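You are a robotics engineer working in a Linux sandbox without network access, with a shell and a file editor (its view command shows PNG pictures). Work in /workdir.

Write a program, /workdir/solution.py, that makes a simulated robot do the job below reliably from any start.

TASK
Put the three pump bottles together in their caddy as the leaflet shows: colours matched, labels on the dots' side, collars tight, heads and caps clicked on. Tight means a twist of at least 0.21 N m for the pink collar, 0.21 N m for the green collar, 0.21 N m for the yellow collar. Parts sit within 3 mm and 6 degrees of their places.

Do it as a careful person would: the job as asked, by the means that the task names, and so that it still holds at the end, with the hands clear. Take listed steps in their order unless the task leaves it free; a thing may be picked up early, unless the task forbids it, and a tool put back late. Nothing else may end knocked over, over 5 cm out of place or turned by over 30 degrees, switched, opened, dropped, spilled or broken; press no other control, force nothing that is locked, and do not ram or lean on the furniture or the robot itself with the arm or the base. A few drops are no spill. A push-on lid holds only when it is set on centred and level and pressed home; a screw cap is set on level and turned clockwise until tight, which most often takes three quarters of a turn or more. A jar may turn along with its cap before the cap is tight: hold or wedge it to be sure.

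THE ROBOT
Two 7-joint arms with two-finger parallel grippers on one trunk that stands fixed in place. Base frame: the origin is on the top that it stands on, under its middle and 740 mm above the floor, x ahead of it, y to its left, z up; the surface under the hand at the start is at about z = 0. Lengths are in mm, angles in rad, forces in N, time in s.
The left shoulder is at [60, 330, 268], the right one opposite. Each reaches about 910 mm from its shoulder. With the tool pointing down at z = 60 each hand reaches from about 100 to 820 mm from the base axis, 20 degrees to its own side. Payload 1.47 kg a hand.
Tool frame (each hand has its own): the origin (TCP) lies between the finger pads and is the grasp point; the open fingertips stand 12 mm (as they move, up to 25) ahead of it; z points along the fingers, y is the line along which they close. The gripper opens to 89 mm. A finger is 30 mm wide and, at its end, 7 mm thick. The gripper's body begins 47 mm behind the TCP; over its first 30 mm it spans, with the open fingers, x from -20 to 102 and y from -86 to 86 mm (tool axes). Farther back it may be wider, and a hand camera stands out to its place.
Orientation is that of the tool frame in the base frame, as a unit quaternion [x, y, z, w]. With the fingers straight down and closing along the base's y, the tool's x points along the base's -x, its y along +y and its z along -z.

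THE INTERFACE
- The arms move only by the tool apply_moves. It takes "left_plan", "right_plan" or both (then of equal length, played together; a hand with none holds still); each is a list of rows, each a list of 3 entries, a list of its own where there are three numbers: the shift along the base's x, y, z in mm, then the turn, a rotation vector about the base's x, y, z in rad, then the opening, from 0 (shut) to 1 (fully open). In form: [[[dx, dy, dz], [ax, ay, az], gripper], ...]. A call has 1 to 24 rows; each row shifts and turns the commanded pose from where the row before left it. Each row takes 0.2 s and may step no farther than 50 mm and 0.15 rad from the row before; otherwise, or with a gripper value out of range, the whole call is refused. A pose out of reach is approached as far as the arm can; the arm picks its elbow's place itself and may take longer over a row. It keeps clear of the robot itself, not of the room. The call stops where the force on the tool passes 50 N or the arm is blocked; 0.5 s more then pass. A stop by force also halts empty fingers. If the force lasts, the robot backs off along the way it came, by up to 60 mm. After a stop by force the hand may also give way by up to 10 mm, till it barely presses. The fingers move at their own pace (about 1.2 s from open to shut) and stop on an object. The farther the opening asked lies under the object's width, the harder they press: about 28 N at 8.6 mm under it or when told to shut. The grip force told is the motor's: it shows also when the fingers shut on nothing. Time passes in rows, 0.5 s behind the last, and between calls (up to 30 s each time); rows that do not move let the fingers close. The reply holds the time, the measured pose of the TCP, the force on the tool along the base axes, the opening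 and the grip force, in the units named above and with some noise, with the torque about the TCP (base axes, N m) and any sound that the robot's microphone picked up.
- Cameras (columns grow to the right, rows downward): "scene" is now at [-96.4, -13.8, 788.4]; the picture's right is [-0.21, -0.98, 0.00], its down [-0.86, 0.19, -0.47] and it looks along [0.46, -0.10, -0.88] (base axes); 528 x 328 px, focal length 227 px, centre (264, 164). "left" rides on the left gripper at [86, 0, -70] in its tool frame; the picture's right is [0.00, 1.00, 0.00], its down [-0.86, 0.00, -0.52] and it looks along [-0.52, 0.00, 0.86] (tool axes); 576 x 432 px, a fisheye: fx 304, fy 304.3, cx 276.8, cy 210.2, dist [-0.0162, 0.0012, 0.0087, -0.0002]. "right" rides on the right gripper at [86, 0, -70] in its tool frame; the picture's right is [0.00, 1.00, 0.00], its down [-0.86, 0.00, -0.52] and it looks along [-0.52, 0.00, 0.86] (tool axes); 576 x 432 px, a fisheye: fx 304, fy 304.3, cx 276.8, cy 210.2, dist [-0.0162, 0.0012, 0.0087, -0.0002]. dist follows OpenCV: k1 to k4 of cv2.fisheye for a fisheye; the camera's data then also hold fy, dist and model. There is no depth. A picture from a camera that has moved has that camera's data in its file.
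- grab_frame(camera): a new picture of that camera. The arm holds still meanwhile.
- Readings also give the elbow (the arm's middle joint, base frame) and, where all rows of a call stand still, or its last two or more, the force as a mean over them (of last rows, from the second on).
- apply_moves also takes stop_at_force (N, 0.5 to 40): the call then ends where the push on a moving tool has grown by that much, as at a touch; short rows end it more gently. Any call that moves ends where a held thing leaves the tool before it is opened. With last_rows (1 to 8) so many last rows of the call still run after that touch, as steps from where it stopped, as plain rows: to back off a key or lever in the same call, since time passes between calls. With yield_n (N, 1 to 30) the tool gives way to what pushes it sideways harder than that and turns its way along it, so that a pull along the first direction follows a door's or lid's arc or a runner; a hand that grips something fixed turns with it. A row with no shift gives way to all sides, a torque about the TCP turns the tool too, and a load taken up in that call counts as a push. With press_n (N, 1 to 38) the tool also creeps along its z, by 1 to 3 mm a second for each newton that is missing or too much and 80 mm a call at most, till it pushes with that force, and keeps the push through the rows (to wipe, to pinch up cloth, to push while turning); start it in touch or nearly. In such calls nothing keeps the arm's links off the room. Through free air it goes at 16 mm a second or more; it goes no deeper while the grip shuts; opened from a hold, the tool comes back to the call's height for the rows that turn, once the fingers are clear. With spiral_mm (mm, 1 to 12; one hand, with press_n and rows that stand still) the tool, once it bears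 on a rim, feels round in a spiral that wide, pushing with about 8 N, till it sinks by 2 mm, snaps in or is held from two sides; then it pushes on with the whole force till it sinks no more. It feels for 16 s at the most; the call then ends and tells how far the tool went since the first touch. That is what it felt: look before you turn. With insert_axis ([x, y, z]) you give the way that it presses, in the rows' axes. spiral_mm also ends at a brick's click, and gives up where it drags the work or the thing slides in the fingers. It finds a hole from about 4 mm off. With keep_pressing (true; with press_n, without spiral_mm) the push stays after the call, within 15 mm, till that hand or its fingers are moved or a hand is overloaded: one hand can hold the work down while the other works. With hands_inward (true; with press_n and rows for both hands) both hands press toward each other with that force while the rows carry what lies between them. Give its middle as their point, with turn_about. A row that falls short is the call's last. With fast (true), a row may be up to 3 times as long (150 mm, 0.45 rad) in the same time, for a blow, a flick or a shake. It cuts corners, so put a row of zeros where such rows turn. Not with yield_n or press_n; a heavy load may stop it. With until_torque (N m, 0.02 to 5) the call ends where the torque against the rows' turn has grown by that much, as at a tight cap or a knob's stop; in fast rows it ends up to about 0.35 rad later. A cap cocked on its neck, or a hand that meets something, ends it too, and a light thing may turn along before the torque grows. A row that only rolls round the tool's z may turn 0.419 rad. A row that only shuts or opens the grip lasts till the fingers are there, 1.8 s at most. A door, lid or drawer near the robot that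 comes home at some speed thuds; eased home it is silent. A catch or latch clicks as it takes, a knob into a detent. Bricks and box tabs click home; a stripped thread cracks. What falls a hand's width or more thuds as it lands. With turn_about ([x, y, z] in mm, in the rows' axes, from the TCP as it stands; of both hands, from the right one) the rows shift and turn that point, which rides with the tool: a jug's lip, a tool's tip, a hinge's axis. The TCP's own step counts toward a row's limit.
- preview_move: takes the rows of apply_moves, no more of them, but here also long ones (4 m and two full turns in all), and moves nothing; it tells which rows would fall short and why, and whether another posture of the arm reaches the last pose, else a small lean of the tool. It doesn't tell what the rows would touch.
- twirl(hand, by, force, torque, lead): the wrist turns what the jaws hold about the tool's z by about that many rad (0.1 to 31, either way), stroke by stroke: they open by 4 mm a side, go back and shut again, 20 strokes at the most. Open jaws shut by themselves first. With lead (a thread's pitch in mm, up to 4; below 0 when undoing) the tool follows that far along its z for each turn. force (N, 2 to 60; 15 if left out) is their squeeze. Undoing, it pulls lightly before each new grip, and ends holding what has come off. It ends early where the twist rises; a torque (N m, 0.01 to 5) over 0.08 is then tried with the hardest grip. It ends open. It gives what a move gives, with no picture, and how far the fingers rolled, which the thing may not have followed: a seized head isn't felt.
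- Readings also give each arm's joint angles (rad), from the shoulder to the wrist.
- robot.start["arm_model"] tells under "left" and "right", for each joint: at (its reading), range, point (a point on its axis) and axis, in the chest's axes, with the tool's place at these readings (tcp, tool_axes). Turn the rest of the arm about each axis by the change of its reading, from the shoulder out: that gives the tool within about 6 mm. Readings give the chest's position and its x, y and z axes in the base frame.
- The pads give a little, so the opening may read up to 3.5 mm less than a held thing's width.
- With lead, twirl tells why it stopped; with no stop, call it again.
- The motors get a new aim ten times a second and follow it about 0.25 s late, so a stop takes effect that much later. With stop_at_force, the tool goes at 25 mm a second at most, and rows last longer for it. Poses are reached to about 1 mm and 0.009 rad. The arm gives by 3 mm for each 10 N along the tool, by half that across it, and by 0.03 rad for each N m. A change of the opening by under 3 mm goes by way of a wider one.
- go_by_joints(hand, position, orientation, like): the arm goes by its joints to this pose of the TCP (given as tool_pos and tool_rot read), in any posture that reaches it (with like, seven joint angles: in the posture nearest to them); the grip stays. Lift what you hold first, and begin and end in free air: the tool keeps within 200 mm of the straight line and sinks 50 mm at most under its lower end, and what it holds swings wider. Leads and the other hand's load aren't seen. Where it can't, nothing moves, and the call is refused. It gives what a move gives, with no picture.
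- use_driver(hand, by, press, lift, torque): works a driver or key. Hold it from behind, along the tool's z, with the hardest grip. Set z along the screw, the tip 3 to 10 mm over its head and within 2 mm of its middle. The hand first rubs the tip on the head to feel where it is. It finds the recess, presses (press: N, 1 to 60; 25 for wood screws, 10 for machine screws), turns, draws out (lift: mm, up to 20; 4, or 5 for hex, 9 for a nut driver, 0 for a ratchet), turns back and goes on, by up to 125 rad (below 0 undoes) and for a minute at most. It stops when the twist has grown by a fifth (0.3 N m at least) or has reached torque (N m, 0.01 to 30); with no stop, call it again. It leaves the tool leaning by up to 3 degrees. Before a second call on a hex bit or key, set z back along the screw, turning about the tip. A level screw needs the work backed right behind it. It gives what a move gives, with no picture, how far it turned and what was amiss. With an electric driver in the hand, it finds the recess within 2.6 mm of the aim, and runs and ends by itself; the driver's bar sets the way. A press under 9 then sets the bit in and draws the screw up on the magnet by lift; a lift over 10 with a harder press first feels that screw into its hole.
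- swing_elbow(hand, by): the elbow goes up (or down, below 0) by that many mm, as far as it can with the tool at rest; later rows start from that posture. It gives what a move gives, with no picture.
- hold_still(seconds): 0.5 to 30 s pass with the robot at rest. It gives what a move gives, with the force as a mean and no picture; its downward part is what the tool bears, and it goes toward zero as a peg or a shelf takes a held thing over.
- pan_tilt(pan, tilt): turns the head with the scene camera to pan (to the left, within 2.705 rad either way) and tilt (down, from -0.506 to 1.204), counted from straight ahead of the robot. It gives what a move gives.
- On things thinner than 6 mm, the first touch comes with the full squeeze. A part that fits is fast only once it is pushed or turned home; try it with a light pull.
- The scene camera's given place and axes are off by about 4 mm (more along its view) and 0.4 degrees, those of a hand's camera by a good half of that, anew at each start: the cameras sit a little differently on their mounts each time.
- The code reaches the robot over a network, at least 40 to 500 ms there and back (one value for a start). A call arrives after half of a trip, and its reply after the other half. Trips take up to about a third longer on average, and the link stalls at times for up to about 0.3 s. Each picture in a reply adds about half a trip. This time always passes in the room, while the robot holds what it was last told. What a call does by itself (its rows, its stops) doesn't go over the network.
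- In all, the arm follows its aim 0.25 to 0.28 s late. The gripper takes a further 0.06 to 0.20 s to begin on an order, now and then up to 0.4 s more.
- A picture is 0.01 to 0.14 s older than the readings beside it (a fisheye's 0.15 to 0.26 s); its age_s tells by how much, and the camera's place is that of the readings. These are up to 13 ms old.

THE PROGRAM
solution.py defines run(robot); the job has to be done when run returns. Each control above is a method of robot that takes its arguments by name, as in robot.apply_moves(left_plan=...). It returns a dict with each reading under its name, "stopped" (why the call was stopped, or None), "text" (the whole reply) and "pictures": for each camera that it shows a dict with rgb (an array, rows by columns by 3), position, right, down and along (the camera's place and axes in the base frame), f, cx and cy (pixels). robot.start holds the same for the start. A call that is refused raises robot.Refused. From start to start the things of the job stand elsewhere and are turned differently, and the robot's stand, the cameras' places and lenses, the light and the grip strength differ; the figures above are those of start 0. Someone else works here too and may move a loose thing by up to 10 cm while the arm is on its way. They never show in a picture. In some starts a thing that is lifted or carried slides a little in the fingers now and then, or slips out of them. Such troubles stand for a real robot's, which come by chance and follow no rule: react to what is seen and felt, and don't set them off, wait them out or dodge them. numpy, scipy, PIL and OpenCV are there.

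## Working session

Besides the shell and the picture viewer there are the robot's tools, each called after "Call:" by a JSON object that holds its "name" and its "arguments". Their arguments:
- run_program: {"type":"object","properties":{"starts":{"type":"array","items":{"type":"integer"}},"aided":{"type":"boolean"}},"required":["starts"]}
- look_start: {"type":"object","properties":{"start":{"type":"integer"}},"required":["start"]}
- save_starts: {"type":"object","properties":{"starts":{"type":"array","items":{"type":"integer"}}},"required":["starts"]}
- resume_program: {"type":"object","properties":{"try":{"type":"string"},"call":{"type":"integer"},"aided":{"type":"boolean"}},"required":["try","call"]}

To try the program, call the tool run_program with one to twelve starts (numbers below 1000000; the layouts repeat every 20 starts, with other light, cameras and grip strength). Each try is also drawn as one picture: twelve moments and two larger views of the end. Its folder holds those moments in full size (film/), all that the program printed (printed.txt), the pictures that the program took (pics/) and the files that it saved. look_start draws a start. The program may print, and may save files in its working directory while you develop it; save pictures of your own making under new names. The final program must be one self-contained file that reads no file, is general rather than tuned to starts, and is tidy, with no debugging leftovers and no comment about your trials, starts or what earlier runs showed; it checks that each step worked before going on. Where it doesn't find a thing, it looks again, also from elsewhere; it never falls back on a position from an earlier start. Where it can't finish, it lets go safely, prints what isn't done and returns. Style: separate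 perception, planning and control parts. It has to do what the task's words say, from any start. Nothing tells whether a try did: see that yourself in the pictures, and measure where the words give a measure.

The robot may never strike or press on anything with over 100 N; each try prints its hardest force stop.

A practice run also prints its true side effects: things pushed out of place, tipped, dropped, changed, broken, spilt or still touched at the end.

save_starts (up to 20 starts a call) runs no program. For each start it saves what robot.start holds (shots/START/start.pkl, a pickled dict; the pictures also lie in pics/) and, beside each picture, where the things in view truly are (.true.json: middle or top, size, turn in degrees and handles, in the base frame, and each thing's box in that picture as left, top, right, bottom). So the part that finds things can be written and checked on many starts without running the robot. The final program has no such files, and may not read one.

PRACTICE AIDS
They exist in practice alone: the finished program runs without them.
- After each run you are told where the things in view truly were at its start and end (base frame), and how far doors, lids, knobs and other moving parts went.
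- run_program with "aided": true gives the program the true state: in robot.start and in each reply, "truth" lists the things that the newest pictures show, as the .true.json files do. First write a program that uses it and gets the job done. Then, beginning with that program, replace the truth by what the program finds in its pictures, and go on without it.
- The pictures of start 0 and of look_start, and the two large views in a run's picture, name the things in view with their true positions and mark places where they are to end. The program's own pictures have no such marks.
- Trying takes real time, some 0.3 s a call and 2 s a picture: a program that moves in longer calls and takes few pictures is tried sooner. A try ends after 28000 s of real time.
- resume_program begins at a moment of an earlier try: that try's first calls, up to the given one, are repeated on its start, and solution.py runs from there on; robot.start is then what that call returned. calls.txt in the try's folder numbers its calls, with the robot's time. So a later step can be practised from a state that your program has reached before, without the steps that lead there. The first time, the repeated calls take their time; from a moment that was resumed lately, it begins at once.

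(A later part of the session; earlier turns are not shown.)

```bash
cd /workdir && cat src/e_control.py src/f_job.py
```

```text
# ======================================================================================
# Control
# ======================================================================================

class Setback(Exception):
    """A step did not work. It may work when it is tried again."""


class Rig:
    """The robot's two arms with their cameras, and its latest readings."""

    MAX_ROWS = 24

    def __init__(self, robot, scene):
        self.robot, self.scene, self.reading = robot, scene, robot.start
        chest = make_pose(self.reading["chest position"], np.array(self.reading["chest axes"]).T)
        self.arms = {hand: Kinematics(robot.start["arm_model"][hand], chest) for hand in HANDS}
        self.openings = dict.fromkeys(HANDS, FULL_OPENING)
        self.biases = dict.fromkeys(HANDS, np.zeros(3))
        self.snapped = False

    def call(self, control, **arguments):
        """Runs one of the robot's controls; gives the reason why it stopped early, if it did."""
        try:
            self.reading = getattr(self.robot, control)(**arguments)
        except self.robot.Refused as refusal:
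            raise Setback(f"{control} was refused: {refusal}") from refusal
        self.snapped |= "snap" in str(self.reading.get("heard"))
        return self.reading.get("stopped")

    def tool(self, hand):
        """The tool's pose, in line with the places that its camera's pictures give."""
        return make_pose(self.reading[f"{hand}_tool_pos"] + self.biases[hand],
                         Rotation.from_quat(self.reading[f"{hand}_tool_rot"]).as_matrix())

    def joints(self, hand):
        return np.array(self.reading[f"{hand}_joint angles"])

    def width(self, hand):
        return self.reading[f"{hand}_grip_width"]

    def steps(self, hand, steps, **options):
        """Plays (shift, turn) steps; gives the reason for a stop."""
        opening = self.openings[hand] / FULL_OPENING
        rows = [[shift.tolist(), rotation.tolist(), opening] for shift, rotation in steps]
        for start in range(0, len(rows), self.MAX_ROWS):
            stopped = self.call("apply_moves", **{f"{hand}_plan": rows[start:start + self.MAX_ROWS]}, **options)
            if stopped:
                return stopped
        return None

    def rest(self, hand, rows=1, **options):
        return self.steps(hand, np.zeros((rows, 2, 3)), **options)

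    def grip(self, hand, opening):
        self.openings[hand] = float(min(opening, FULL_OPENING))
        self.rest(hand)

    def move(self, hand, poses):
        """Goes through the poses in free air."""
        poses = [self.tool(hand)] + sweep(self.tool(hand), poses[0]) + list(poses[1:])
        stopped = self.steps(hand, map(difference, poses[1:], poses))
        if stopped or norm(self.tool(hand)[:3, 3] - poses[-1][:3, 3]) > 15:
            raise Setback(f"the {hand} hand did not arrive: {stopped}")

    def settle(self, hand, goal, tolerance=0.4):
        """Corrects the last millimetres, as far as the joints' friction lets it."""
        for attempt in range(6):
            shift, rotation = difference(goal, self.tool(hand))
            if norm(shift * [1, 1, 0.5]) < tolerance * (1 + attempt / 8) and norm(rotation) < 0.012:
                return
            self.move(hand, [shifted(goal, shift * (-0.25 if attempt else 0))] * 2)

    def feel(self, hand, goal, force, stride=5.0):
        """Goes straight towards the goal; tells whether that much force stopped the hand."""
        shift, rotation = difference(goal, self.tool(hand))
        count = math.ceil(max(norm(shift) / stride, norm(rotation) / TURN_STRIDE, 1e-6))
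        return bool(self.steps(hand, [(shift / count, rotation / count)] * count, stop_at_force=force))

    def jump(self, hand, pose):
        """Goes to a pose high over the table, in the arm's natural posture."""
        joints = self.arms[hand].natural(pose)
        stopped = "out of reach" if joints is None else self.call(
            "go_by_joints", hand=hand, position=pose[:3, 3].tolist(),
            orientation=Rotation.from_matrix(pose[:3, :3]).as_quat().tolist(), like=joints.tolist())
        if stopped:
            raise Setback(f"the {hand} hand did not arrive: {stopped}")

    def photo(self, hand):
        """Adds a picture from the hand's camera to the scene."""
        self.rest(hand)
        picture = self.robot.grab_frame(camera=hand)["pictures"][hand]
        solids = []
        for each in HANDS:
            blocks = finger_blocks(self.width(each)) + (HAND_BODY + HAND_CAMERA) * (each != hand)
            solids += [Solid.of(blocks).at(self.tool(each)), Solid.of(self.arms[each].blocks(self.joints(each)))]
        view = self.scene.add_view(hand, picture, Solid.union(solids))
        self.biases[hand] = (view.told_pose @ inverse(CAMERA_MOUNT))[:3, 3] - self.reading[f"{hand}_tool_pos"]
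        return view


class Load:
    """A part in a hand: the grasp as it is believed to be now, and the pose that the part was taken from."""

    def __init__(self, hand, part, grasp, origin):
        self.hand, self.part, self.grasp, self.origin = hand, part, grasp, origin

    def tool_for(self, pose):
        return pose @ inverse(self.grasp.hold)

    @property
    def body(self):
        return Body(self.grasp.width, self.part, self.grasp.hold)


# How a part goes into its seat: the heights above it at which it is centred before it meets an opening,
# the height under which it has gone in, the force that ends the descent, and its play in the opening.
Mating = namedtuple("Mating", "gates inside force play")
MATINGS = {"bottle": Mating((33,), 3.0, 6.0, 1.2), "pump": Mating((100, 31), 3.0, 4.0, 2.0),
           "collar": Mating((46, 18), 12.4, 5.0, 1.0), "head": Mating((10.5,), 7.2, 4.0, 0.7),
           "cap": Mating((61, 29), 3.7, 6.0, 1.0)}
PRESS_FORCES = {"head": 12.0, "cap": 15.0}
COLLAR_TORQUE, COLLAR_PITCH = 0.3, 3.0


class Hands:
    """Looking, picking, carrying and fitting, by one hand at a time while the other is parked."""

    def __init__(self, rig, scene, planner):
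        self.rig, self.scene, self.planner = rig, scene, planner
        self.load = None

    # -- With the hand empty

    def rise(self, hand):
        tool = self.rig.tool(hand)
        if tool[2, 3] < HIGH - 15 or tool_tilt(tool) > 0.2:
            space = self.planner.workspace(hand)
            route = space.route(self.rig.joints(hand), tool, space.entry(tool), Body(self.rig.width(hand)))
            self.rig.move(hand, route.poses if route else [shifted(tool, Z * (HIGH - tool[2, 3]))])

    def park(self, hand):
        park = self.planner.parks[hand]
        if not self.planner.alike(self.rig.tool(hand), park):
            self.rise(hand)
            self.rig.jump(hand, park)

    def travel(self, hand, goal, opening=FULL_OPENING):
        """Brings the hand to the goal in the posture that the planner counts on."""
        self.park(other_hand(hand))
        space, rig = self.planner.workspace(hand), self.rig
        planned = space.route_from_entry(goal, Body(opening))
        if planned is None:
            raise Setback("there is no clear way")
        route = space.route(rig.joints(hand), rig.tool(hand), goal, Body(max(opening, rig.width(hand))))
        if route is None or len(route.poses) > 30 or abs(route.joints - planned.joints).max() > 0.3:
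            self.rise(hand)
            rig.jump(hand, space.entry(goal))
            route = planned
        rig.openings[hand] = opening
        rig.move(hand, route.poses)

    def look(self, place, distances, heading_cost=None, lowest=0.0, hands=None):
        """Takes pictures of a place from those horizontal distances."""
        for hand in hands or self.planner.hands_for(place):
            cost = heading_cost or towards(heading(self.rig.tool(hand)[:3, 1]) - math.pi / 2, 0.3)
            for poses in self.planner.looks(hand, place, distances, cost, lowest):
                for pose in poses:
                    self.travel(hand, pose)
                    self.rig.photo(hand)
                return

    def pick(self, hand, part, grasp):
        """Takes hold of the part after a last look at it, and lifts it."""
        rig, scene = self.rig, self.scene
        planned = part.pose
        self.travel(hand, backed_off(planned @ inverse(grasp.hold), standoff(part, grasp)), grasp.opening)
        first = rig.photo(hand).number
        if scene.still_there(part, first) is False:
            raise Setback("it is no longer where it was")
        grasp = self.planner.adjusted(grasp, planned, scene.refine(part).pose, part.kind)
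        if grasp is None:
            raise Setback("it lies otherwise than it seemed")
        tool = part.pose @ inverse(grasp.hold)
        hover = backed_off(tool, standoff(part, grasp))
        rig.settle(hand, hover, 1.5)
        if rig.feel(hand, backed_off(tool, 2.5), 7.0):
            self.planner.failures.append(tool)
            rig.move(hand, [hover])
            raise Setback("the fingers met something on the way to it")
        rig.settle(hand, tool, 0.9)
        rig.grip(hand, 0)
        if not -3.5 < rig.width(hand) - grasp.width < (7.5 if part.kind == "head" and tilt_of(part.pose) > 0.9 else 2):
            self.planner.failures.append(tool)
            width = rig.width(hand)
            rig.grip(hand, grasp.opening)
            rig.move(hand, [hover])
            raise Setback(f"the fingers shut to {width} mm")
        tool = rig.tool(hand)
        grasp = grasp._replace(hold=clamped(inverse(tool) @ part.pose, part), width=rig.width(hand))
        self.load = Load(hand, part, grasp, tool @ grasp.hold)
        lifted = shifted(tool, Z * lift_height(part))
        scene.moved(part, None)
        self.carry([lifted])

    # -- With a load

    def check_load(self):
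        """Makes sure that the part is still between the fingers."""
        load = self.load
        if self.rig.width(load.hand) < GRIPS[load.part.kind].width - 5:
            load.part.last_place = to_outer(self.rig.tool(load.hand) @ load.grasp.hold, load.part.shape.middle)
            self.scene.moved(load.part, None)
            self.load = None
            raise Setback("it slipped out of the fingers")

    def carry(self, poses):
        try:
            self.rig.move(self.load.hand, poses)
        finally:
            self.check_load()

    def feel(self, goal, force, stride=5.0):
        touched = self.rig.feel(self.load.hand, goal, force, stride)
        self.check_load()
        return touched

    def settle(self, goal, tolerance=0.4):
        try:
            self.rig.settle(self.load.hand, goal, tolerance)
        finally:
            self.check_load()

    def look_past_load(self):
        """Takes a picture and reads from it how the part sits in the hand; gives it and whether the part slid."""
        load = self.load
        view = self.rig.photo(load.hand)
        self.check_load()
        tool = self.rig.tool(load.hand)
        hold, slid = self.scene.fit_hold(load.part, tool, load.grasp.hold, view)
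        load.grasp = load.grasp._replace(hold=hold)
        view.robot_solid = Solid.union([view.robot_solid, load.part.at(tool @ hold).solid])
        return view, slid

    def deliver(self):
        """Carries the part to over its seat or a free spot; gives the pose that it is to get there."""
        load = self.load
        delivery = self.planner.delivery(self.planner.workspace(load.hand), self.rig.joints(load.hand),
                                         self.rig.tool(load.hand), load.part, load.grasp)
        if delivery is None:
            self.planner.failures.append(load.tool_for(load.origin))
            raise Setback("there is no clear way to carry it")
        self.carry(delivery.route.poses)
        return delivery.goal

    def let_go(self):
        """Opens the fingers and draws the hand back."""
        load, rig = self.load, self.rig
        tool = rig.tool(load.hand)
        rig.grip(load.hand, max(load.grasp.width + 10, load.grasp.opening))
        self.load = None
        self.scene.moved(load.part, tool @ load.grasp.hold)
        rig.move(load.hand, [backed_off(tool, standoff(load.part, load.grasp))])

    def set_down(self, goal):
        """Lowers the part from over the goal till it rests, and lets go."""
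        load = self.load
        self.look_past_load()
        tool = load.tool_for(goal)
        self.carry([shifted(tool, Z * (self.rig.tool(load.hand)[2, 3] - tool[2, 3]))])
        if not self.feel(shifted(tool, Z * 4), 4.0):
            self.feel(shifted(tool, Z * -6), 3.0, 1.5)
        self.let_go()

    def put_back(self):
        """Returns the part to where it was taken from."""
        load, rig = self.load, self.rig
        over = shifted(load.tool_for(load.origin), Z * lift_height(load.part.at(load.origin)))
        route = self.planner.workspace(load.hand).route(rig.joints(load.hand), rig.tool(load.hand), over, load.body)
        if route is None:
            load.grasp = load.grasp._replace(attitude=rig.tool(load.hand)[:3, :3])
            self.set_down(self.deliver())
        else:
            self.carry(route.poses)
            self.set_down(load.origin)

    # -- Putting together

    def aim(self, goal):
        """Measures the seat and the part in the hand together; gives the tool's pose at the seat."""
        load, rig = self.load, self.rig
        over = rig.tool(load.hand)
        views = []
        beyond = self.planner.overhead_pose(load, rig.joints(load.hand), over)
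        if beyond is not None:
            self.carry(beyond + beyond[-1:])
            views.append(self.look_past_load()[0])
            self.carry(beyond[-2::-1] + [over])
        views.append(self.look_past_load()[0])
        if not self.scene.follow_set(load.part.colour, views):
            raise Setback("the caddy is no longer where it was")
        seat = self.scene.seat(load.part)
        if load.part.kind not in ("bottle", "head"):
            seat[:3, :3] = goal[:3, :3]
        return load.tool_for(seat)

    def lower_into(self, tool):
        """Lowers the part into its seat. Where it meets a rim, it tries again a little to the side."""
        load = self.load
        mating = MATINGS[load.part.kind]
        height = self.rig.tool(load.hand)[2, 3] - tool[2, 3]
        over = shifted(tool, Z * height)
        ahead = heading(tool[:3, 1]) - math.pi / 2
        tries = [np.zeros(3)] + [mating.play * rank * level(ahead + way) for rank in (1, 2)
                                 for way in np.array([0, 2, 1, 3]) * TAU / 4]
        self.carry([over])
        for offset in tries:
            aim = shifted(tool, offset)
            for gate in (gate for gate in mating.gates if gate < height):
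                if self.feel(shifted(aim, Z * gate), mating.force):
                    break
                self.settle(shifted(aim, Z * gate), mating.play / 2)
            else:
                self.feel(shifted(aim, Z * (mating.inside - 5)), mating.force, 1.0 if mating.gates[-1] < 20 else 2.5)
            height = self.rig.tool(load.hand)[2, 3] - tool[2, 3]
            if height < mating.inside:
                return aim
            height = min([gate for gate in mating.gates if gate > height], default=height + 3) + 0.1
            self.carry([shifted(aim, Z * height)])
        self.carry([over])
        raise Setback("it does not go in")

    def press_home(self, tool):
        """Pushes a head or a cap down till it clicks."""
        force = PRESS_FORCES[self.load.part.kind]
        for _ in range(3):
            if self.rig.snapped:
                return
            self.feel(shifted(tool, Z * -force / 3), force, 1.0)

    def screw_on(self):
        """Turns the collar down its thread till the twist is well over what counts as tight."""
        hand = self.load.hand
        self.rig.rest(hand, 4, press_n=6.0)
        for _ in range(6):
            stopped = self.rig.call("twirl", hand=hand, by=2 * TAU, force=15.0, torque=COLLAR_TORQUE, lead=COLLAR_PITCH)
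            if "torque asked for" in str(stopped):
                return True
        return False

    def fit(self):
        """Puts the part in the hand into its seat; tells whether it felt and sounded right."""
        kind = self.load.part.kind
        tool = self.aim(self.deliver())
        self.rig.snapped = False
        tool = self.lower_into(tool)
        fast = True
        if kind == "collar":
            fast = self.screw_on()
        elif kind in PRESS_FORCES:
            self.press_home(tool)
            fast = self.rig.snapped
        self.let_go()
        return fast


# ======================================================================================
# The job
# ======================================================================================

class Job:
    """Works through the leaflet's steps, checking each part before going on."""

    TRIES = 7

    def __init__(self, robot):
        self.scene = Scene()
        self.rig = Rig(robot, self.scene)
        self.planner = Planner(self.scene, self.rig.arms)
        self.hands = Hands(self.rig, self.scene, self.planner)

    def photograph_table(self):
        for hand in HANDS:
            self.hands.park(other_hand(hand))
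            self.hands.rise(hand)
            self.rig.openings[hand] = FULL_OPENING
            for pose in self.planner.survey_poses(hand):
                self.rig.jump(hand, pose)
                self.rig.photo(hand)

    def survey(self):
        """Finds the furniture and the parts, and learns how the cameras sit."""
        scene = self.scene
        for _ in range(3):
            self.photograph_table()
            scene.learn_table_colour()
            if scene.find_caddy() > FAIR_FIT:
                break
            scene.caddy.since = scene.view_count
        else:
            raise Setback("the caddy is not to be seen")
        scene.calibrate()
        scene.find_leaflet()
        scene.find_boards()
        scene.find_parts()
        for hand in reversed(HANDS):
            for side in (-Y, Y):
                facing = towards(heading(scene.caddy.pose[:3, :3] @ side))
                self.hands.look(to_outer(scene.caddy.pose, Z * 42), (140, 20), facing, hands=[hand])
        scene.calibrate()
        if scene.orient_caddy() < 0.15:
            self.look_for_dots()

    def look_for_dots(self):
        caddy = self.scene.caddy
        for side, x in itertools.product((-1, 1), POCKETS.values()):
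            self.hands.look(to_outer(caddy.pose, [x, side * 42, 20]), (120,), towards(heading(caddy.pose[:3, 1] * -side)))
        if self.scene.orient_caddy() < 0.1:
            raise Setback("the caddy's dots are not to be seen")

    def new_side(self, part):
        """A cost of headings that favours facing a bottle's label, or else a side not yet seen closely."""
        if part.kind == "bottle" and part.pose is not None and abs(part.pose[2, 1]) < 0.6:
            return towards(heading(part.pose[:3, 1]))
        place = part.last_place if part.pose is None else part.middle
        seen = [heading(place - view.eye) for view in self.scene.views
                if view.number >= part.since and 50 < norm((place - view.eye)[:2]) < 170 and view.project(place)[1]]
        return lambda looking: -2 * min((abs(wrap(looking - angle)) for angle in seen), default=0)

    def locate(self, part):
        """Looks at a loose part from near by till its pose is sure; searches the table if it is not there."""
        scene, searched = self.scene, False
        for attempt in range(7):
            first = scene.view_count
            if part.pose is not None:
                place = part.middle
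                self.hands.look(place, (140, 60) if attempt else (105, 25), self.new_side(part) if attempt else None)
            elif part.last_place is not None and attempt < 3:
                place = part.last_place * [1, 1, 0]
                self.hands.look(place, (170, 40), self.new_side(part), lowest=290)
            elif not searched:
                part.since, searched = first, True
                self.photograph_table()
                scene.find(part)
                continue
            else:
                break
            fit = scene.update(part, first)
            scene.update_neighbours(part, place, first)
            if part.pose is None or norm((part.middle - place)[:2]) > 25:
                continue
            sides_matter = part.kind in ("bottle", "head")
            if attempt >= 4 or fit.quality > GOOD_FIT - 0.12 * (part.kind == "pump") and (fit.lead > 0.4 or not sides_matter):
                return
        if part.pose is None:
            raise Setback("it is not to be seen")

    def is_in_place(self, part, hand):
        """Looks whether the part sits in its seat."""
        views = [self.rig.photo(hand)]
        self.scene.follow_set(part.colour, views)
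        error = self.scene.seat_error(part, views)
        return True

    def install(self, part):
        """Brings one part into its seat, standing it up or moving it to a better place first if need be."""
        hands = self.hands
        for _ in range(self.TRIES):
            try:
                self.locate(part)
                plan = self.planner.grasp(part)
                if plan is None:
                    print(f"{part.name}: there is no way to take it")
                    return
                hand, grasp = plan
                hands.pick(hand, part, grasp)
                if grasp.attitude is not None:
                    hands.set_down(hands.deliver())
                elif hands.fit() and self.is_in_place(part, hand):
                    part.pose, part.seated = self.scene.seat(part), True
                    return
            except Setback as setback:
                print(f"{part.name}: {setback}")
                self.free_hand()

    def free_hand(self):
        """Puts down what is still held."""
        if self.hands.load:
            try:
                self.hands.put_back()
            except Setback as setback:
                print(f"putting it back: {setback}")

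    def assemble(self):
        parts = self.scene.parts
        for step, kind in enumerate(STEPS):
            for colour in COLOURS * 2:
                if not parts[kind, colour].seated and (step == 0 or parts[STEPS[step - 1], colour].seated):
                    self.install(parts[kind, colour])

    def finish(self):
        self.free_hand()
        for hand in HANDS:
            self.hands.rise(hand)
        missing = [part.name for part in self.scene.parts.values() if not part.seated]
        print("Not done: " + ", ".join(missing) if missing else "All three bottles are put together.")


def run(robot):
    job = Job(robot)
    try:
        job.survey()
        job.assemble()
    except Setback as setback:
        print(f"Stopped: {setback}")
    job.finish()
```

```bash
cd /workdir && cat dev.py off.py top.py t4.py lab.py ed.py t2.py
```

```text
# ---- DEV HOOKS ----
import pickle, time, traceback, os
np.set_printoptions(precision=1, suppress=True, linewidth=250)
cv2.setNumThreads(1)
_LOG = open('log.txt', 'w'); _CL = open('calls.log', 'w')
_TN = {'bottle': 'bottle', 'pump': 'pump', 'collar': 'collar', 'head': 'pump head', 'cap': 'travel cap'}
_S = {'t': 0, 'n': 0, 'truth': {}, 'job': None}
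def log(*a): print(f"{_S['t']:.0f}s #{_S['n']}", *a, file=_LOG, flush=True)
_print = print
def print(*a, **k):
    if 'file' not in k: log('PRINT', *a)
    _print(*a, **k)
def _centre(kind, pose):
    return to_outer(pose, {'bottle': [0, 0, 53], 'pump': [0, 0, -33.5], 'collar': [0, 0, 9], 'head': [0, -3, 7.5], 'cap': [0, 0, 32], 'caddy': [0, 0, 20]}[kind])
def _truth(th): return _S['truth'].get((th.colour + ' ' + _TN[th.kind]) if th.colour else 'bottle caddy')
def _err(th, pose=None):
    pose = th.pose if pose is None else pose; t = _truth(th)
    if pose is None: return 'LOST' + (f' true {t["centre"]}' if t else '')
    if t is None: return f'{_centre(th.kind, pose)} tilt {np.degrees(tilt_of(pose)):.0f}'
    y = f" yaw{np.degrees(wrap(heading(pose[:3, 0]) - np.radians(t['yaw']))):+.0f}" if th.kind in ('bottle', 'head', 'caddy') and t['tilt'] < 5 else ''
    return f"err{_centre(th.kind, pose) - t['centre']} tilt {t['tilt']}{np.degrees(tilt_of(pose)) - t['tilt']:+.0f}{y}"
class _Proxy:
    def __init__(s, robot):
        s.robot, s.start, s.Refused = robot, dict(robot.start), robot.Refused
        s.out = None if getattr(robot, 'replay', 0) else open('replies.pkl', 'wb'); s.note('start', {}, s.start)
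    def note(s, name, kw, r):
        _S['t'] = r.get('time_s', _S['t'])
        job = _S['job']; held = job and job.hands.load and _truth(job.hands.load.part)
        for t in r.get('truth') or []:
            old = _S['truth'].get(t['name'])
            if old and 'centre' in t and old is not held and (norm(np.subtract(t['centre'], old['centre'])) > 3 or abs(t.get('tilt', 0) - old.get('tilt', 0)) > 5):
                log('TRUTH MOVE', t['name'], old['centre'], old['yaw'], old.get('tilt'), '->', t['centre'], t['yaw'], t.get('tilt'))
            _S['truth'][t['name']] = t
        h = kw.get('hand') or kw.get('camera') or ('left' if 'left_plan' in kw else 'right')
        rows = kw.get(h + '_plan'); held = job and job.hands.load and _truth(job.hands.load.part)
        extra = {k: v for k, v in r.items() if not k.startswith(('left_', 'right_', 'chest', 'head', 'stopped in')) and v is not None and k not in ('text', 'truth', 'pictures', 'time_s', 'arm_model', 'taken') and 'joints allow' not in k}
        if extra.get('stopped'): extra['stopped'] = extra['stopped'].split('; the commanded')[0].replace('the force on the tool changed by as much as was asked', 'FORCE')
        if h + '_tool_pos' in r:
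            T = make_pose(r[h + '_tool_pos'], Rotation.from_quat(r[h + '_tool_rot']).as_matrix())
            _print(_S['n'], _S['t'], name[:5], h[0], f'{len(rows)}x{np.sum([x[0] for x in rows], 0)}' if rows else '', {k: v for k, v in kw.items() if k[:4] in ('stop', 'pres', 'by', 'unti')} or '',
                   r[h + '_tool_pos'], f'y{heading(T[:3, 1]) - math.pi / 2:.2f} t{tool_tilt(T):.2f}', 'F', r[h + '_wrist_force'], 'M', r[h + '_moment'], 'w', r[h + '_grip_width'], extra or '',
                   f"held {to_inner(T, held['centre'])} {held['tilt']}" if held else '', file=_CL, flush=True)
        if extra.get('heard') not in (None, 'snap'): log('HEARD', extra['heard'])
        if s.out:
            rec = dict(r); rec['pictures'] = {c: dict(p, rgb=None) for c, p in (r.get('pictures') or {}).items()} if name == 'grab_frame' else {}
            pickle.dump((name, kw, rec), s.out); s.out.flush()
    def __getattr__(s, name):
        def call(**kw):
            r = getattr(s.robot, name)(**kw); _S['n'] += 1; s.note(name, kw, r); return r
        return call
def _after(cls, name, text):
    f = getattr(cls, name)
    def g(self, *a, **k):
        t = time.process_time(); r = f(self, *a, **k); out = text(self, r, *a); t = time.process_time() - t
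        if out: log(name, out, f'({t:.0f}s cpu)' if t > 3 else '')
        return r
    setattr(cls, name, g)
def _surveyed(job, r):
    return '\n   ' + '\n   '.join([f'caddy {_err(job.scene.caddy)} leaflet {job.scene.leaflet.pose is not None} boards {len(job.scene.boards)} rack {job.scene.rack.pose is not None}'] + [f'{p.name} LOST' for p in job.scene.parts.values() if p.pose is None])
_after(Job, 'survey', _surveyed)
_after(Scene, 'orient_caddy', lambda s, r: f'{r:.2f}')
_after(Scene, 'update', lambda s, r, p, first: f'{p.name} q{r.quality:.2f} lead{r.lead:.2f} since{p.since} {_err(p)}')
_after(Planner, 'grasp', lambda s, r, p: 'NONE' if r is None else f'{p.name} {r[0]} tilt{np.degrees(tool_tilt(p.pose @ inverse(r[1].hold))):.0f}>{"seat" if r[1].attitude is None else round(np.degrees(tool_tilt(r[1].attitude)))} open{r[1].opening:.0f}')
_after(Hands, 'pick', lambda s, r, h, p, g: f'w{s.load.grasp.width} {_err(p, s.rig.tool(h) @ s.load.grasp.hold)}')
_after(Scene, 'fit_hold', lambda s, r, p, tool, hold, view: f'v{view.number} slid={r[1]} d{to_outer(r[0], p.shape.middle) - to_outer(hold, p.shape.middle)} {np.degrees(difference(r[0], hold)[1])} {_err(p, tool @ r[0])}')
_follow = Scene.follow
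def _f(s, th, riders, views):
    p = th.pose; q = _follow(s, th, riders, views); log('  follow', th.name, f'q{q:.2f} d{(th.pose - p)[:2, 3]} {_err(th)}'); return q
Scene.follow = _f
_feel = Hands.feel
def _g(s, goal, force, stride=5.0):
    load = s.load; r = _feel(s, goal, force, stride)
    if load.grasp.attitude is None and (r or stride < 5):
        log('  feel', force, 'touch' if r else 'free', 'h%.1f' % ((s.rig.tool(load.hand) @ load.grasp.hold)[2, 3] - SEAT_HEIGHTS[load.part.kind]), 'off', (s.rig.tool(load.hand) - goal)[:2, 3], 'snap' * s.rig.snapped)
    return r
Hands.feel = _g
_after(Hands, 'screw_on', lambda s, r: f'{r} {_truth(s.load.part)}')
_after(Job, 'install', lambda s, r, p: f'{p.name} seated={p.seated} {_err(p)}\n')
_run = run
_init = Job.__init__
def _i(s, robot): _init(s, robot); _S['job'] = s
Job.__init__ = _i
def run(robot):
    try: _run(_Proxy(robot))
    except Exception:
        log(traceback.format_exc()); _print(traceback.format_exc()[-600:])
    log('END cpu %.0f' % time.process_time())
_after(Scene, 'seat_error', lambda s, r, p, v: f'{r and np.array([r[0], np.degrees(r[1]), np.degrees(r[2])])}')
import pickle,time,sys,os
os.environ['OPENBLAS_NUM_THREADS']='1'
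exec(''.join(open('/workdir/src/'+f).read() for f in sorted(os.listdir('/workdir/src')) if f[0] in 'abcd' and f.endswith('.py')))
cv2.setNumThreads(1)
from sh import mosaic
np.set_printoptions(precision=2,suppress=True,linewidth=200)
STARTS=(100,101,103,104,105,106,110,111,112,113,117,119)
_st=pickle.load(open('/workdir/shots/3/start.pkl','rb'))
KIN={h:Kinematics(_st['arm_model'][h],make_pose(_st['chest position'])) for h in HANDS}
TN={'bottle':'bottle','pump':'pump','collar':'collar','head':'pump head','cap':'travel cap'}
def rsolid(r,hand,p):
    S=[]
    for h in HANDS:
        T=make_pose(r[h+'_tool_pos'],Rotation.from_quat(r[h+'_tool_rot']).as_matrix())
        S+=[Solid.of(finger_blocks(r[h+'_grip_width'])+(HAND_BODY+HAND_CAMERA if h!=hand else [])).at(T),Solid.of(KIN[h].blocks(np.array(r[h+'_joint angles'])))]
    return Solid.union(S)
def addv(sc,shots,f):
    for n,h,p,_,r in shots:
        if f(n): v=sc.add_view(h,p,rsolid(r,h,p)); v.name=n
def tcentre(th):
    c={'bottle':[0,0,53],'pump':[0,0,-33.5],'collar':[0,0,9],'head':[0,-3,7.5],'cap':[0,0,32],'caddy':[0,0,20]}[th.kind]; return to_outer(th.pose,c)
def err(th,T):
    t=T.get((th.colour+' '+TN[th.kind]) if th.colour else 'bottle caddy')
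    if th.pose is None: return 'LOST',True
    e=tcentre(th)-t['centre']; tl=np.degrees(tilt_of(th.pose))-t['tilt']; y=np.degrees(wrap(heading(th.pose[:3,0])-np.radians(t['yaw']))) if th.kind in('bottle','head','caddy') and t['tilt']<5 else 0
    return f'{e} tilt {t["tilt"]}{tl:+.0f} yaw{y:+.0f}',(norm(e)>2.2 or abs(tl)>5 or abs(y)>(12 if th.kind=='head' else 3))
def draw(th,v,sc,px=300,reach=3,pad=14):
    P=outline(th,v)[0]; uv=v.project(P)[0]; c=(uv.max(0)+uv.min(0))/2; k=px/(np.ptp(uv,axis=0).max()+pad); A=np.array([[k,0,px/2-k*c[0]],[0,k,px/2-k*c[1]]])
    im=cv2.warpAffine(np.clip(v.image[...,::-1]*1.4,0,255).astype(np.uint8),A,(px,px),flags=cv2.INTER_CUBIC)
    f=lambda uv,col:[cv2.circle(im,(int(round(p[0])),int(round(p[1]))),1,col,-1) for p in uv@A[:,:2].T+A[:,2]]
    f(uv,(255,255,0)); e=sc.edges(th,[v],reach)[0]
    if len(e.offsets): f(v.project(e.points+e.normals/norm(e.normals)[:,None]**2*e.offsets[:,None])[0],(0,0,255))
    cv2.putText(im,f'{th.name} {getattr(v,"name",v.number)}',(3,12),0,.45,(0,255,255)); return im
from off import *
COL={'pink':(160,90,255),'green':(60,200,60),'yellow':(0,220,240),None:(130,130,130),'wood':(120,160,200)}
def top(sc,centre=(360,-100),span=1300,px=800,tools=()):
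    im=np.full((px,px,3),40,np.uint8); k=px/span
    f=lambda P:np.column_stack([px/2-(P[:,1]-centre[1])*k,px/2-(P[:,0]-centre[0])*k]).round().astype(np.int32)
    for th in sc.boards+sorted(sc.things(),key=lambda t:t.middle[2]):
        for b in th.shape.blocks:
            h=cv2.convexHull(f(to_outer(th.pose,b.vertices())))
            cv2.fillConvexPoly(im,h,COL[th.colour] if th.kind!='cap' else tuple(int(c*.5+120) for c in COL[th.colour])); cv2.polylines(im,[h],True,(0,0,0))
        if th.kind in('caddy','bottle'): p=f(to_outer(th.pose,np.array([[0,-38 if th.kind=='caddy' else -23,50]])))[0]; cv2.circle(im,tuple(map(int,p)),3,(255,255,255),-1)
    for a in KIN.values(): cv2.circle(im,tuple(map(int,f(a.base[None])[0])),int(64*k),(200,200,200),1)
    for T,op in tools:
        for b in finger_blocks(op)+HAND_BODY+HAND_CAMERA: cv2.polylines(im,[cv2.convexHull(f(to_outer(T,b.vertices())))],True,(255,255,0))
    return im
def load(s):
    sc=pickle.load(open(f'/tmp/sc{s}.pkl','rb'))
    for p in sc.parts.values(): p.shape=SHAPES[p.kind]
    return sc
from off import *
for s in map(int,sys.argv[1:]):
    sc=pickle.load(open(f'/tmp/sc{s}.pkl','rb')); 
    for p in sc.parts.values():
        p.shape=SHAPES[p.kind]
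        if tilt_of(p.pose)<.3 and tilt_of(p.pose)>0.001: 
            m=p.middle; p.pose=make_pose([m[0],m[1],min((0,8,116),key=lambda z:abs(z-p.pose[2,3]))],turn(Z*heading(p.pose[:3,0])))
    pl=Planner(sc,KIN); out=[]; t0=time.time()
    for k in STEPS:
        for c in COLOURS:
            p=sc.parts[k,c]
            for step in range(3):
                t=time.time(); L=next(pl.looks(pl.hands_for(p.middle)[0],p.middle,(25,105),lambda a:0),None); t1=time.time(); r=pl.grasp(p); dt=time.time()-t1
                if r is None: out.append(f'{p.name}: NONE {dt:.0f}s'); break
                h,g=r; tool=p.pose@inverse(g.hold); sp=pl.workspace(h,[p]); gap=sp.gap(tool,Body(g.opening))
                if L is None or g.attitude is not None or gap<5 or dt>2 or tool_tilt(tool)>.05 or t1-t>1: out.append(f'{p.name} {h[0]} tilt{np.degrees(tool_tilt(tool)):.0f}>{"seat" if g.attitude is None else round(np.degrees(tool_tilt(g.attitude)))} gap{gap:.1f} op{g.opening:.0f} {dt:.1f}s look {L and int(L[0][2,3])} {t1-t:.1f}s')
                if g.attitude is None: break
                q=sp.route_from_entry(backed_off(tool,standoff(p,g)),Body(g.opening)).joints; lifted=shifted(tool,Z*lift_height(p)); q=sp.trace(q,sweep(backed_off(tool,standoff(p,g)),tool)+sweep(tool,lifted),Body(g.opening),1)
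                p.pose=pl.delivery(sp,q,lifted,p,g).goal
                if tilt_of(p.pose)<.7: p.pose=make_pose([*p.middle[:2],0 if p.cloud[:,2].min()<4 else 8],turn(Z*heading(p.pose[:3,0])))
            p.pose=sc.seat(p); p.seated=True
    print(s,f'{time.time()-t0:.0f}s',*out,sep='\n    ',flush=True)
from top import *
import json,glob
def picview(sc,run,n,width=89):
    f=glob.glob(f'{run}/pics/{n:03d}_*.png')[0]; p=json.load(open(f[:-3]+'json')); p['rgb']=cv2.imread(f)[...,::-1]
    h='left' if 'left' in f.split('/')[-1] else 'right'
    T=make_pose(p['position'],Rotation.from_matrix(np.column_stack([p['right'],p['down'],p['along']])).as_matrix())@inverse(CAMERA_MOUNT)
    m=[l for l in open(run+'/calls.log') if l.startswith(f'{n-1} ')]
    if m: width=float(m[0].split(' w ')[1].split()[0])
    pl=Planner(sc,KIN); o=other_hand(h); q=KIN[h].natural(T)
    S=[Solid.of(finger_blocks(width)).at(T),Solid.of(KIN[o].blocks(KIN[o].natural(pl.parks[o]))),Body(89).solid.at(pl.parks[o])]+([Solid.of(KIN[h].blocks(q))] if q is not None else [])
    v=sc.add_view(h,p,Solid.union(S)); v.name=n; v.tool=T; return v
def picnums(run): return [n for n in sorted(int(f.split('/')[-1].split('_')[0]) for f in glob.glob(run+'/pics/*.png')) if n>0 and glob.glob(f'{run}/pics/{n:03d}_[lr]*.png')]
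def surveyed(run,n=16):
    sc=Scene()
    for k in picnums(run)[:n]: picview(sc,run,k)
    sc.learn_table_colour(); return sc
def edit(name,*pairs):
    import glob
    p=glob.glob('/workdir/src/'+name+'*')[0]; s=open(p).read()
    for a,b in zip(pairs[::2],pairs[1::2]):
        assert s.count(a)==1,(s.count(a),a)
        s=s.replace(a,b)
    open(p,'w').write(s)
from off import *
for s in map(int,sys.argv[1:]):
    shots=pickle.load(open(f'runs/010_start{s}/shots.pkl','rb')); T=pickle.load(open(f'runs/010_start{s}/truth.pkl','rb'))
    sc=Scene(); addv(sc,shots,lambda n:n[:2] in('sr','sl')); t=time.time()
    sc.learn_table_colour(); q=sc.find_caddy(); sc.calibrate(); sc.find_leaflet(); t1=time.time()
    L=T.get('bottle leaflet'); print('==',s,'leaflet',None if sc.leaflet.pose is None else (to_outer(sc.leaflet.pose,[100,0,0])[:2],round(np.degrees(heading(sc.leaflet.pose[:3,0]))-90)),L and (L['centre'][:2],L['yaw']),f'{t1-t:.1f}s')
    addv(sc,shots,lambda n:n[:2] in('cr','cl')); sc.calibrate(); m=sc.orient_caddy(); t2=time.time(); print(' caddy q %.2f %.2f dots %.2f'%(q,sc.quality(sc.caddy,sc.views_of(sc.caddy,8)),m),err(sc.caddy,T)[0],f'{t2-t1:.1f}s')
    sc.find_boards(); print(' boards',[(b.pose[:2,3].round(),round(np.degrees(heading(b.pose[:3,0]))-90)) for b in sc.boards],[T[n]['centre'][:2] for n in('bottle board','pump board') if n in T],f'{time.time()-t2:.1f}s')
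    qs=[];t=time.time()
    for k in('bottle','pump','cap','collar','head'):
        for c in COLOURS:
            p=sc.parts[k,c]; q=sc.find(p).quality; e,bad=err(p,T); qs.append(q)
            if bad and k!='head': print('   ',p.name,'q %.2f'%q,e)
        if k=='pump': sc.find_rack(); qs[-3:]=[sc.refine(sc.parts[k,c]).quality for c in COLOURS]
    print(' q',np.array(qs),f'{time.time()-t:.1f}s')
    c0=[np.concatenate(difference(c.offset,np.eye(4)))*[1,1,1,1e3,1e3,1e3] for c in sc.cameras.values()]
    sc.calibrate()
    c1=[np.concatenate(difference(c.offset,np.eye(4)))*[1,1,1,1e3,1e3,1e3] for c in sc.cameras.values()]
    print(' dcal',(np.ravel(c1)-np.ravel(c0)).round(1))
    addv(sc,shots,lambda n:n[:2] not in('cr','cl','sr','sl')); 
    for c in COLOURS:
        p=sc.parts['head',c]; q=sc.find(p).quality; e,bad=err(p,T)
        if bad or tilt_of(p.pose)>.01: print('   ',p.name,'q %.2f'%q,e,p.pose is not None and [v.name for v in sc.views_of(p,2)])
    pickle.dump(sc,open(f'/tmp/sc{s}.pkl','wb'))
```

```bash
cd /workdir && for f in w0.py w1.py w3.py w4.py w5.py w7.py fails.py x3.py; do echo "--- $f"; cat $f; done; ls runs | tr '\n' ' '; ls shots | tr '\n' ' '; ls shots/3 shots/3/pics
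```

```text
--- w0.py
from off import *
import json
ims=[]
for s in sorted(int(x) for x in os.listdir('shots'))[:20]:
    st=pickle.load(open(f'shots/{s}/start.pkl','rb')); p=st['pictures']['scene']
    im=cv2.resize(np.clip(p['rgb'][...,::-1]*1.3,0,255).astype(np.uint8),None,fx=1,fy=1)
    R=np.column_stack([p['right'],p['down'],p['along']])
    def pr(P):
        L=(np.array(P,float)-p['position'])@R; return tuple(int(round(x)) for x in (L[:2]/L[2]*p['f']+[p['cx'],p['cy']]))
    for x,c in ((700,(0,0,255)),(750,(0,255,0)),(800,(255,0,0))):
        for y in range(-900,701,100): cv2.circle(im,pr([x,y,0]),1,c,-1)
    im=im[:200,40:488]
    cv2.putText(im,str(s),(3,12),0,.5,(0,255,255)); ims.append(im)
cv2.imwrite('v/a.png',np.vstack([np.hstack(ims[i:i+3]) for i in range(0,18,3)]))
--- w1.py
from top import *
ims=[]
for s,w in ((101,745),(105,645),(119,745),(112,745)):
    sc=load(s)
    for g in (lattice([w],np.arange(-400,-1500,-4.),np.arange(400,-500,-4.))[0].swapaxes(0,1), lattice(np.arange(900,-400,-6.),np.arange(1000,-1200,-6.),[0])[:,:,0]):
        out=np.zeros(g.shape)
        for c in range(3):
            out[...,c]=vote([(v,v.image[...,2-c].astype(float),v.free_pixels(v.robot_solid)) for v in sc.views[:16]],g,0.01)
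        im=np.clip(out*1.5,0,255).astype(np.uint8)
        if len(ims)%2==0:
            for y in range(-400,-1500,-100): cv2.line(im,(int((-400-y)/4),95),(int((-400-y)/4),105),(0,255,0))
        else:
            for x in range(-300,900,100): cv2.line(im,(0,int((900-x)/6)),(10+10*(x==0),int((900-x)/6)),(0,255,0))
        cv2.putText(im,f'{s}',(30,12),0,.45,(0,255,255)); ims.append(im)
mosaic(ims,4)
--- w3.py
from off import *
from plot import Ax
from scipy.optimize import least_squares
R=pickle.load(open('/tmp/pv.pkl','rb'))
def seg(P,a,b):
    t=np.clip((P-a)@(b-a)/((b-a)@(b-a)+1e-9),0,1); return norm(P-a-t[:,None]*(b-a))
hand=np.vstack([b.surface(8) for b in finger_blocks(88.7)+HAND_BODY+HAND_CAMERA])
rows=[]
for d,T,why,a in R:
    if 'meet' not in why: continue
    h=d['hand']; K=KIN[h]; q=np.array(d['q'][h]); P=np.array(d['poses']); P[-1]=T
    for A,B in zip(P,P[1:]):
        s,r=difference(B,A)
        for k in np.linspace(0,1,12)[1:]:
            if q is not None: q=K.follow(q,make_pose(A[:3,3]+s*k,turn(r*k)@A[:3,:3]),8)
    if q is None: continue
    o=other_hand(h) if 'other' in why else h
    qo=np.array(d['q'][o]) if o!=h else q
    rows.append((d['tag'],why,h,T,q,o,qo))
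pickle.dump(rows,open('/tmp/pv2.pkl','wb')); print(len(rows))
ax={}
for tag,why,h,T,q,o,qo in rows:
    if (tag=='other')!=('other' in why): continue
    sp=KIN[o].spine(qo); H=to_outer(T,hand); me=KIN[h].spine(q); A=np.vstack([np.linspace(a,b,12) for a,b in zip(me[2:],me[3:])])
    dh=min(seg(H,sp[0],sp[1]).min(),seg(H,sp[1],sp[2]).min()); da=min(seg(A,sp[0],sp[1]).min(),seg(A,sp[1],sp[2]).min())
    p=T[:3,3]-KIN[o].base; rel=wrap(heading(T[:3,1])+math.pi/2-heading(p))
    k=(tag,int(round(T[2,3])))
    if k not in ax: ax[k]=Ax(str(k),(-3.2,3.2),(30,200),ys=25)
    ax[k].plot(rel,dh,'o',abs(heading(p))/1.5 if tag=='other' else tool_tilt(T)); 
    if tag=='other': ax[k].plot(rel,da-52,'x',abs(heading(p))/1.5)
mosaic([ax[k].im for k in sorted(ax)],5)
print(KIN['left'].forward(np.array(R[-1][0]['q']['left']))[1], R[-1][0]['q'])
--- w4.py
from off import *
from plot import Ax
import json,re,collections
D=[json.loads(l) for l in open('runs/016_start100/pv.txt')]
def seg(P,a,b):
    t=np.clip((P-a)@(b-a)/((b-a)@(b-a)+1e-9),0,1); return norm(P-a-t[:,None]*(b-a))
hands={op:np.vstack([b.surface(6) for b in finger_blocks(op)+HAND_BODY+HAND_CAMERA]) for op in (28,45,60,89)}
ax={};C=collections.Counter();rows=[]
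for d in D:
    P=np.array(d['poses']); m=re.search(r'short: row (\d) \(row \d: (.*?); short by ([\d.]+) mm and ([\d.]+)',d['text'])
    C[d['tag'],m[2] if m and int(m[1])==len(P)-1 else d['text'][:5]]+=1
    if not(m and int(m[1])==len(P)-1 and 'body' in m[2]): continue
    T=shifted(P[-1],unit(P[-2][:3,3]-P[-1][:3,3])*float(m[3])); h=d['hand']; K=KIN[h]; q=np.array(d['q'][h]); P[-1]=T
    for A,B in zip(P,P[1:]):
        s,r=difference(B,A)
        for k in np.linspace(0,1,12)[1:]:
            if q is not None: q=K.follow(q,make_pose(A[:3,3]+s*k,turn(r*k)@A[:3,:3]),8)
    if q is None: continue
    rows.append((d['tag'],h,T,q))
    if d['tag']=='post':
        H=to_outer(T,hands[89]); k=('post',int(round(T[2,3]))); S=SHAPES['post'].solid
        if k not in ax: ax[k]=Ax(str(k),(-3.2,3.2),(-30,100),ys=10)
        me=K.spine(q); A=np.vstack([np.linspace(a,b,12) for a,b in zip(me[1:],me[2:])])
        rel=wrap(heading(T[:3,1])+math.pi/2-heading(T[:3,3])); ax[k].plot(rel,S.distance(H).min(),'o',0); ax[k].plot(rel,S.distance(A).min()-52,'x',1)
        continue
    op=int(d['tag'][3:]); p=T[:3,3]-K.base; rel=wrap(heading(T[:3,1])+math.pi/2-heading(p))
    for i,(o,yr) in enumerate(((op,(40,110)),(89,(40,110)),(0,(60,160)))):
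        k=(['a','b','c'][i],op)
        if k not in ax: ax[k]=Ax(str(k),(-3.2,3.2),yr,ys=10)
        if o:
            H=to_outer(T,hands[o]); dd=seg(H,K.base,K.base+Z*268); ax[k].plot(rel,dd.min(),'o' if q[3]<3 else 'x',H[dd.argmin(),2]/100)
        else: ax[k].plot(rel,norm(p[:2]),'o' if q[3]<3 else 'x',tool_tilt(T))
pickle.dump(rows,open('/tmp/pv3.pkl','wb'))
print(C); mosaic([ax[k].im for k in sorted(ax)],5)
--- w5.py
from off import *
from plot import Ax
rows=[r for r in pickle.load(open('/tmp/pv3.pkl','rb')) if r[0]!='post' and r[3][3]<3.0]
rows+=[('own89',h,T,q) for tag,why,h,T,q,o,qo in pickle.load(open('/tmp/pv2.pkl','rb')) if tag=='own' and 'body' in why and q[3]<3 and norm((T[:3,3]-KIN[h].base)[:2])<185]
hands={op:np.vstack([b.surface(5) for b in finger_blocks(op)+HAND_BODY+HAND_CAMERA]) for op in (28,45,60,89)}
A=[Ax('r(z) tilt',(-10,330),(40,100),660,300,10),Ax('r(bearing) z',(-1.7,1.7),(40,100),660,300,10),Ax('r(z) bearing L',(-10,130),(40,100),660,300,10),Ax('r(z) bearing R',(-10,130),(40,100),660,300,10),Ax('r(q1) z',(-1.7,1.7),(40,100),660,300,10),Ax('r(toolz) z',(-150,30),(40,100),660,300,10)]
for tag,h,T,q in rows:
    L=hands[int(tag[3:])]; H=to_outer(T,L)-KIN[h].base; r=norm(H[:,:2])+1000*(H[:,2]>330); i=r.argmin()
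    A[0].plot(H[i,2],r[i],'o',tool_tilt(T)); A[1].plot(heading(H[i]),r[i],'o' if h=='left' else 'x',H[i,2]/120)
    A[2+(h=='right')].plot(H[i,2],r[i],'o',heading(H[i])/3+.5); A[4].plot(wrap(heading(H[i])+q[0]),r[i],'o',H[i,2]/120); A[5].plot(L[i,2]+np.random.rand()*3,r[i],'o',H[i,2]/120)
mosaic([a.im for a in A],2)
--- w7.py
from lab import *
for run in sorted(glob.glob('runs/013_*')):
    t=time.time(); sc=surveyed(run); sc.find_table(); q=sc.find_caddy(); sc.calibrate(); sc.find_leaflet(); sc.find_boards(); sc.find_rack(); t1=time.time()
    print(run[-3:],sc.table.ravel(),'caddy %.2f'%q,sc.caddy.pose[:2,3],'leaflet',sc.table[1,0]-sc.leaflet.pose[0,3],'rack',[(to_inner(b.pose,sc.rack.pose[:3,3])[:2],np.degrees(difference(sc.rack.pose,b.pose)[1][2]).round(1)) for b in sc.boards if b.pose[1,3]<-100],'%.0fs'%(t1-t))
    if run[-3:] in('102','107'):
        sc.find_parts(); pickle.dump(sc,open(f'/tmp/sc{run[-3:]}.pkl','wb'))
for s in STARTS:
    sc=load(s); vs=sc.views; sc.views=vs[:16]; sc.find_table(); sc.views=vs; print(s,sc.table.ravel(),sc.table[1,0]-sc.leaflet.pose[0,3]); pickle.dump(sc,open(f'/tmp/sc{s}.pkl','wb'))
--- fails.py
import re,sys,glob,collections
for d in sorted(glob.glob(sys.argv[1]+'*')):
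    seen=set()
    for l in open(d+'/calls.log'):
        if 'out of reach' in l or ("'stopped'" in l and 'FORCE' not in l and 'torque asked' not in l):
            l=re.sub(r' M \[.*?\]','',l).replace('hand out of reach, approached as far as the arm can','OOR').replace('stopped in ','').replace('(the readings are from after the stop)','').replace('the force on the tool passed its limit','LIMIT')
            k=re.sub(r'[-\d.]+','',l.split('{')[-1])[:60]+str([round(float(x)/30) for x in re.findall(r'\[([-\d.]+), ([-\d.]+), ([-\d.]+)\]',l)[0]])
            if k not in seen: print(d[-3:],l.strip()[:260])
            seen.add(k)
--- x3.py

def run(robot):
    r=robot.start
    def show(tag,r):
        print(tag,r['right_tool_pos'],r['right_wrist_force'],r['right_moment'],r['right_grip_width'],r.get('stopped'),r.get('heard'),[(t['name'][7:],t['centre'],t['yaw'],t['tilt']) for t in r['truth'] if t['name'] in('yellow pump head','yellow pump','yellow collar')])
    def mv(tag,d=(0,0,0),a=(0,0,0),g=31,n=1,**k):
        r=robot.apply_moves(right_plan=[[(np.array(d)/n).tolist(),(np.array(a)/n).tolist(),g/89]]*n,**k); show(tag,r); return r
    r=mv('start')
    T=make_pose(r['right_tool_pos'],Rotation.from_quat(r['right_tool_rot']).as_matrix())
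    c=[t for t in r['truth'] if t['name']=='yellow pump'][0]['centre']
    G=pointing_down([c[0],c[1],T[2,3]],heading(T[:3,1])-math.pi/2); s,a=difference(G,T)
    r=mv('centre',s,a,n=2)
    r=mv('down',(0,0,164.5-r['right_tool_pos'][2]),n=8,stop_at_force=5)
    mv('grip',g=0)
    mv('turn',a=(0,0,0.16),g=0,n=4,until_torque=0.1)
    mv('open')
    mv('grip',g=0)
    mv('press',g=0,n=5,press_n=10)
    mv('open')
    mv('up',(0,0,40))
002_start1 003_start1 004_start15 005_start1 005_start15 006_start15 007_start15 008_start15 009_start15 010_start100 010_start101 010_start103 010_start104 010_start105 010_start106 010_start110 010_start111 010_start112 010_start113 010_start117 010_start119 012_start100 013_start100 013_start101 013_start102 013_start103 013_start104 013_start105 013_start106 013_start107 014_start100 015_start100 016_start100 017_start106 0 1 10 11 12 13 14 15 16 17 18 19 2 3 4 5 6 7 8 9 shots/3:
pics
start.pkl

shots/3/pics:
000_left.json
000_left.png
000_left.true.json
000_right.json
000_right.png
000_right.true.json
000_scene.json
000_scene.png
000_scene.true.json
```

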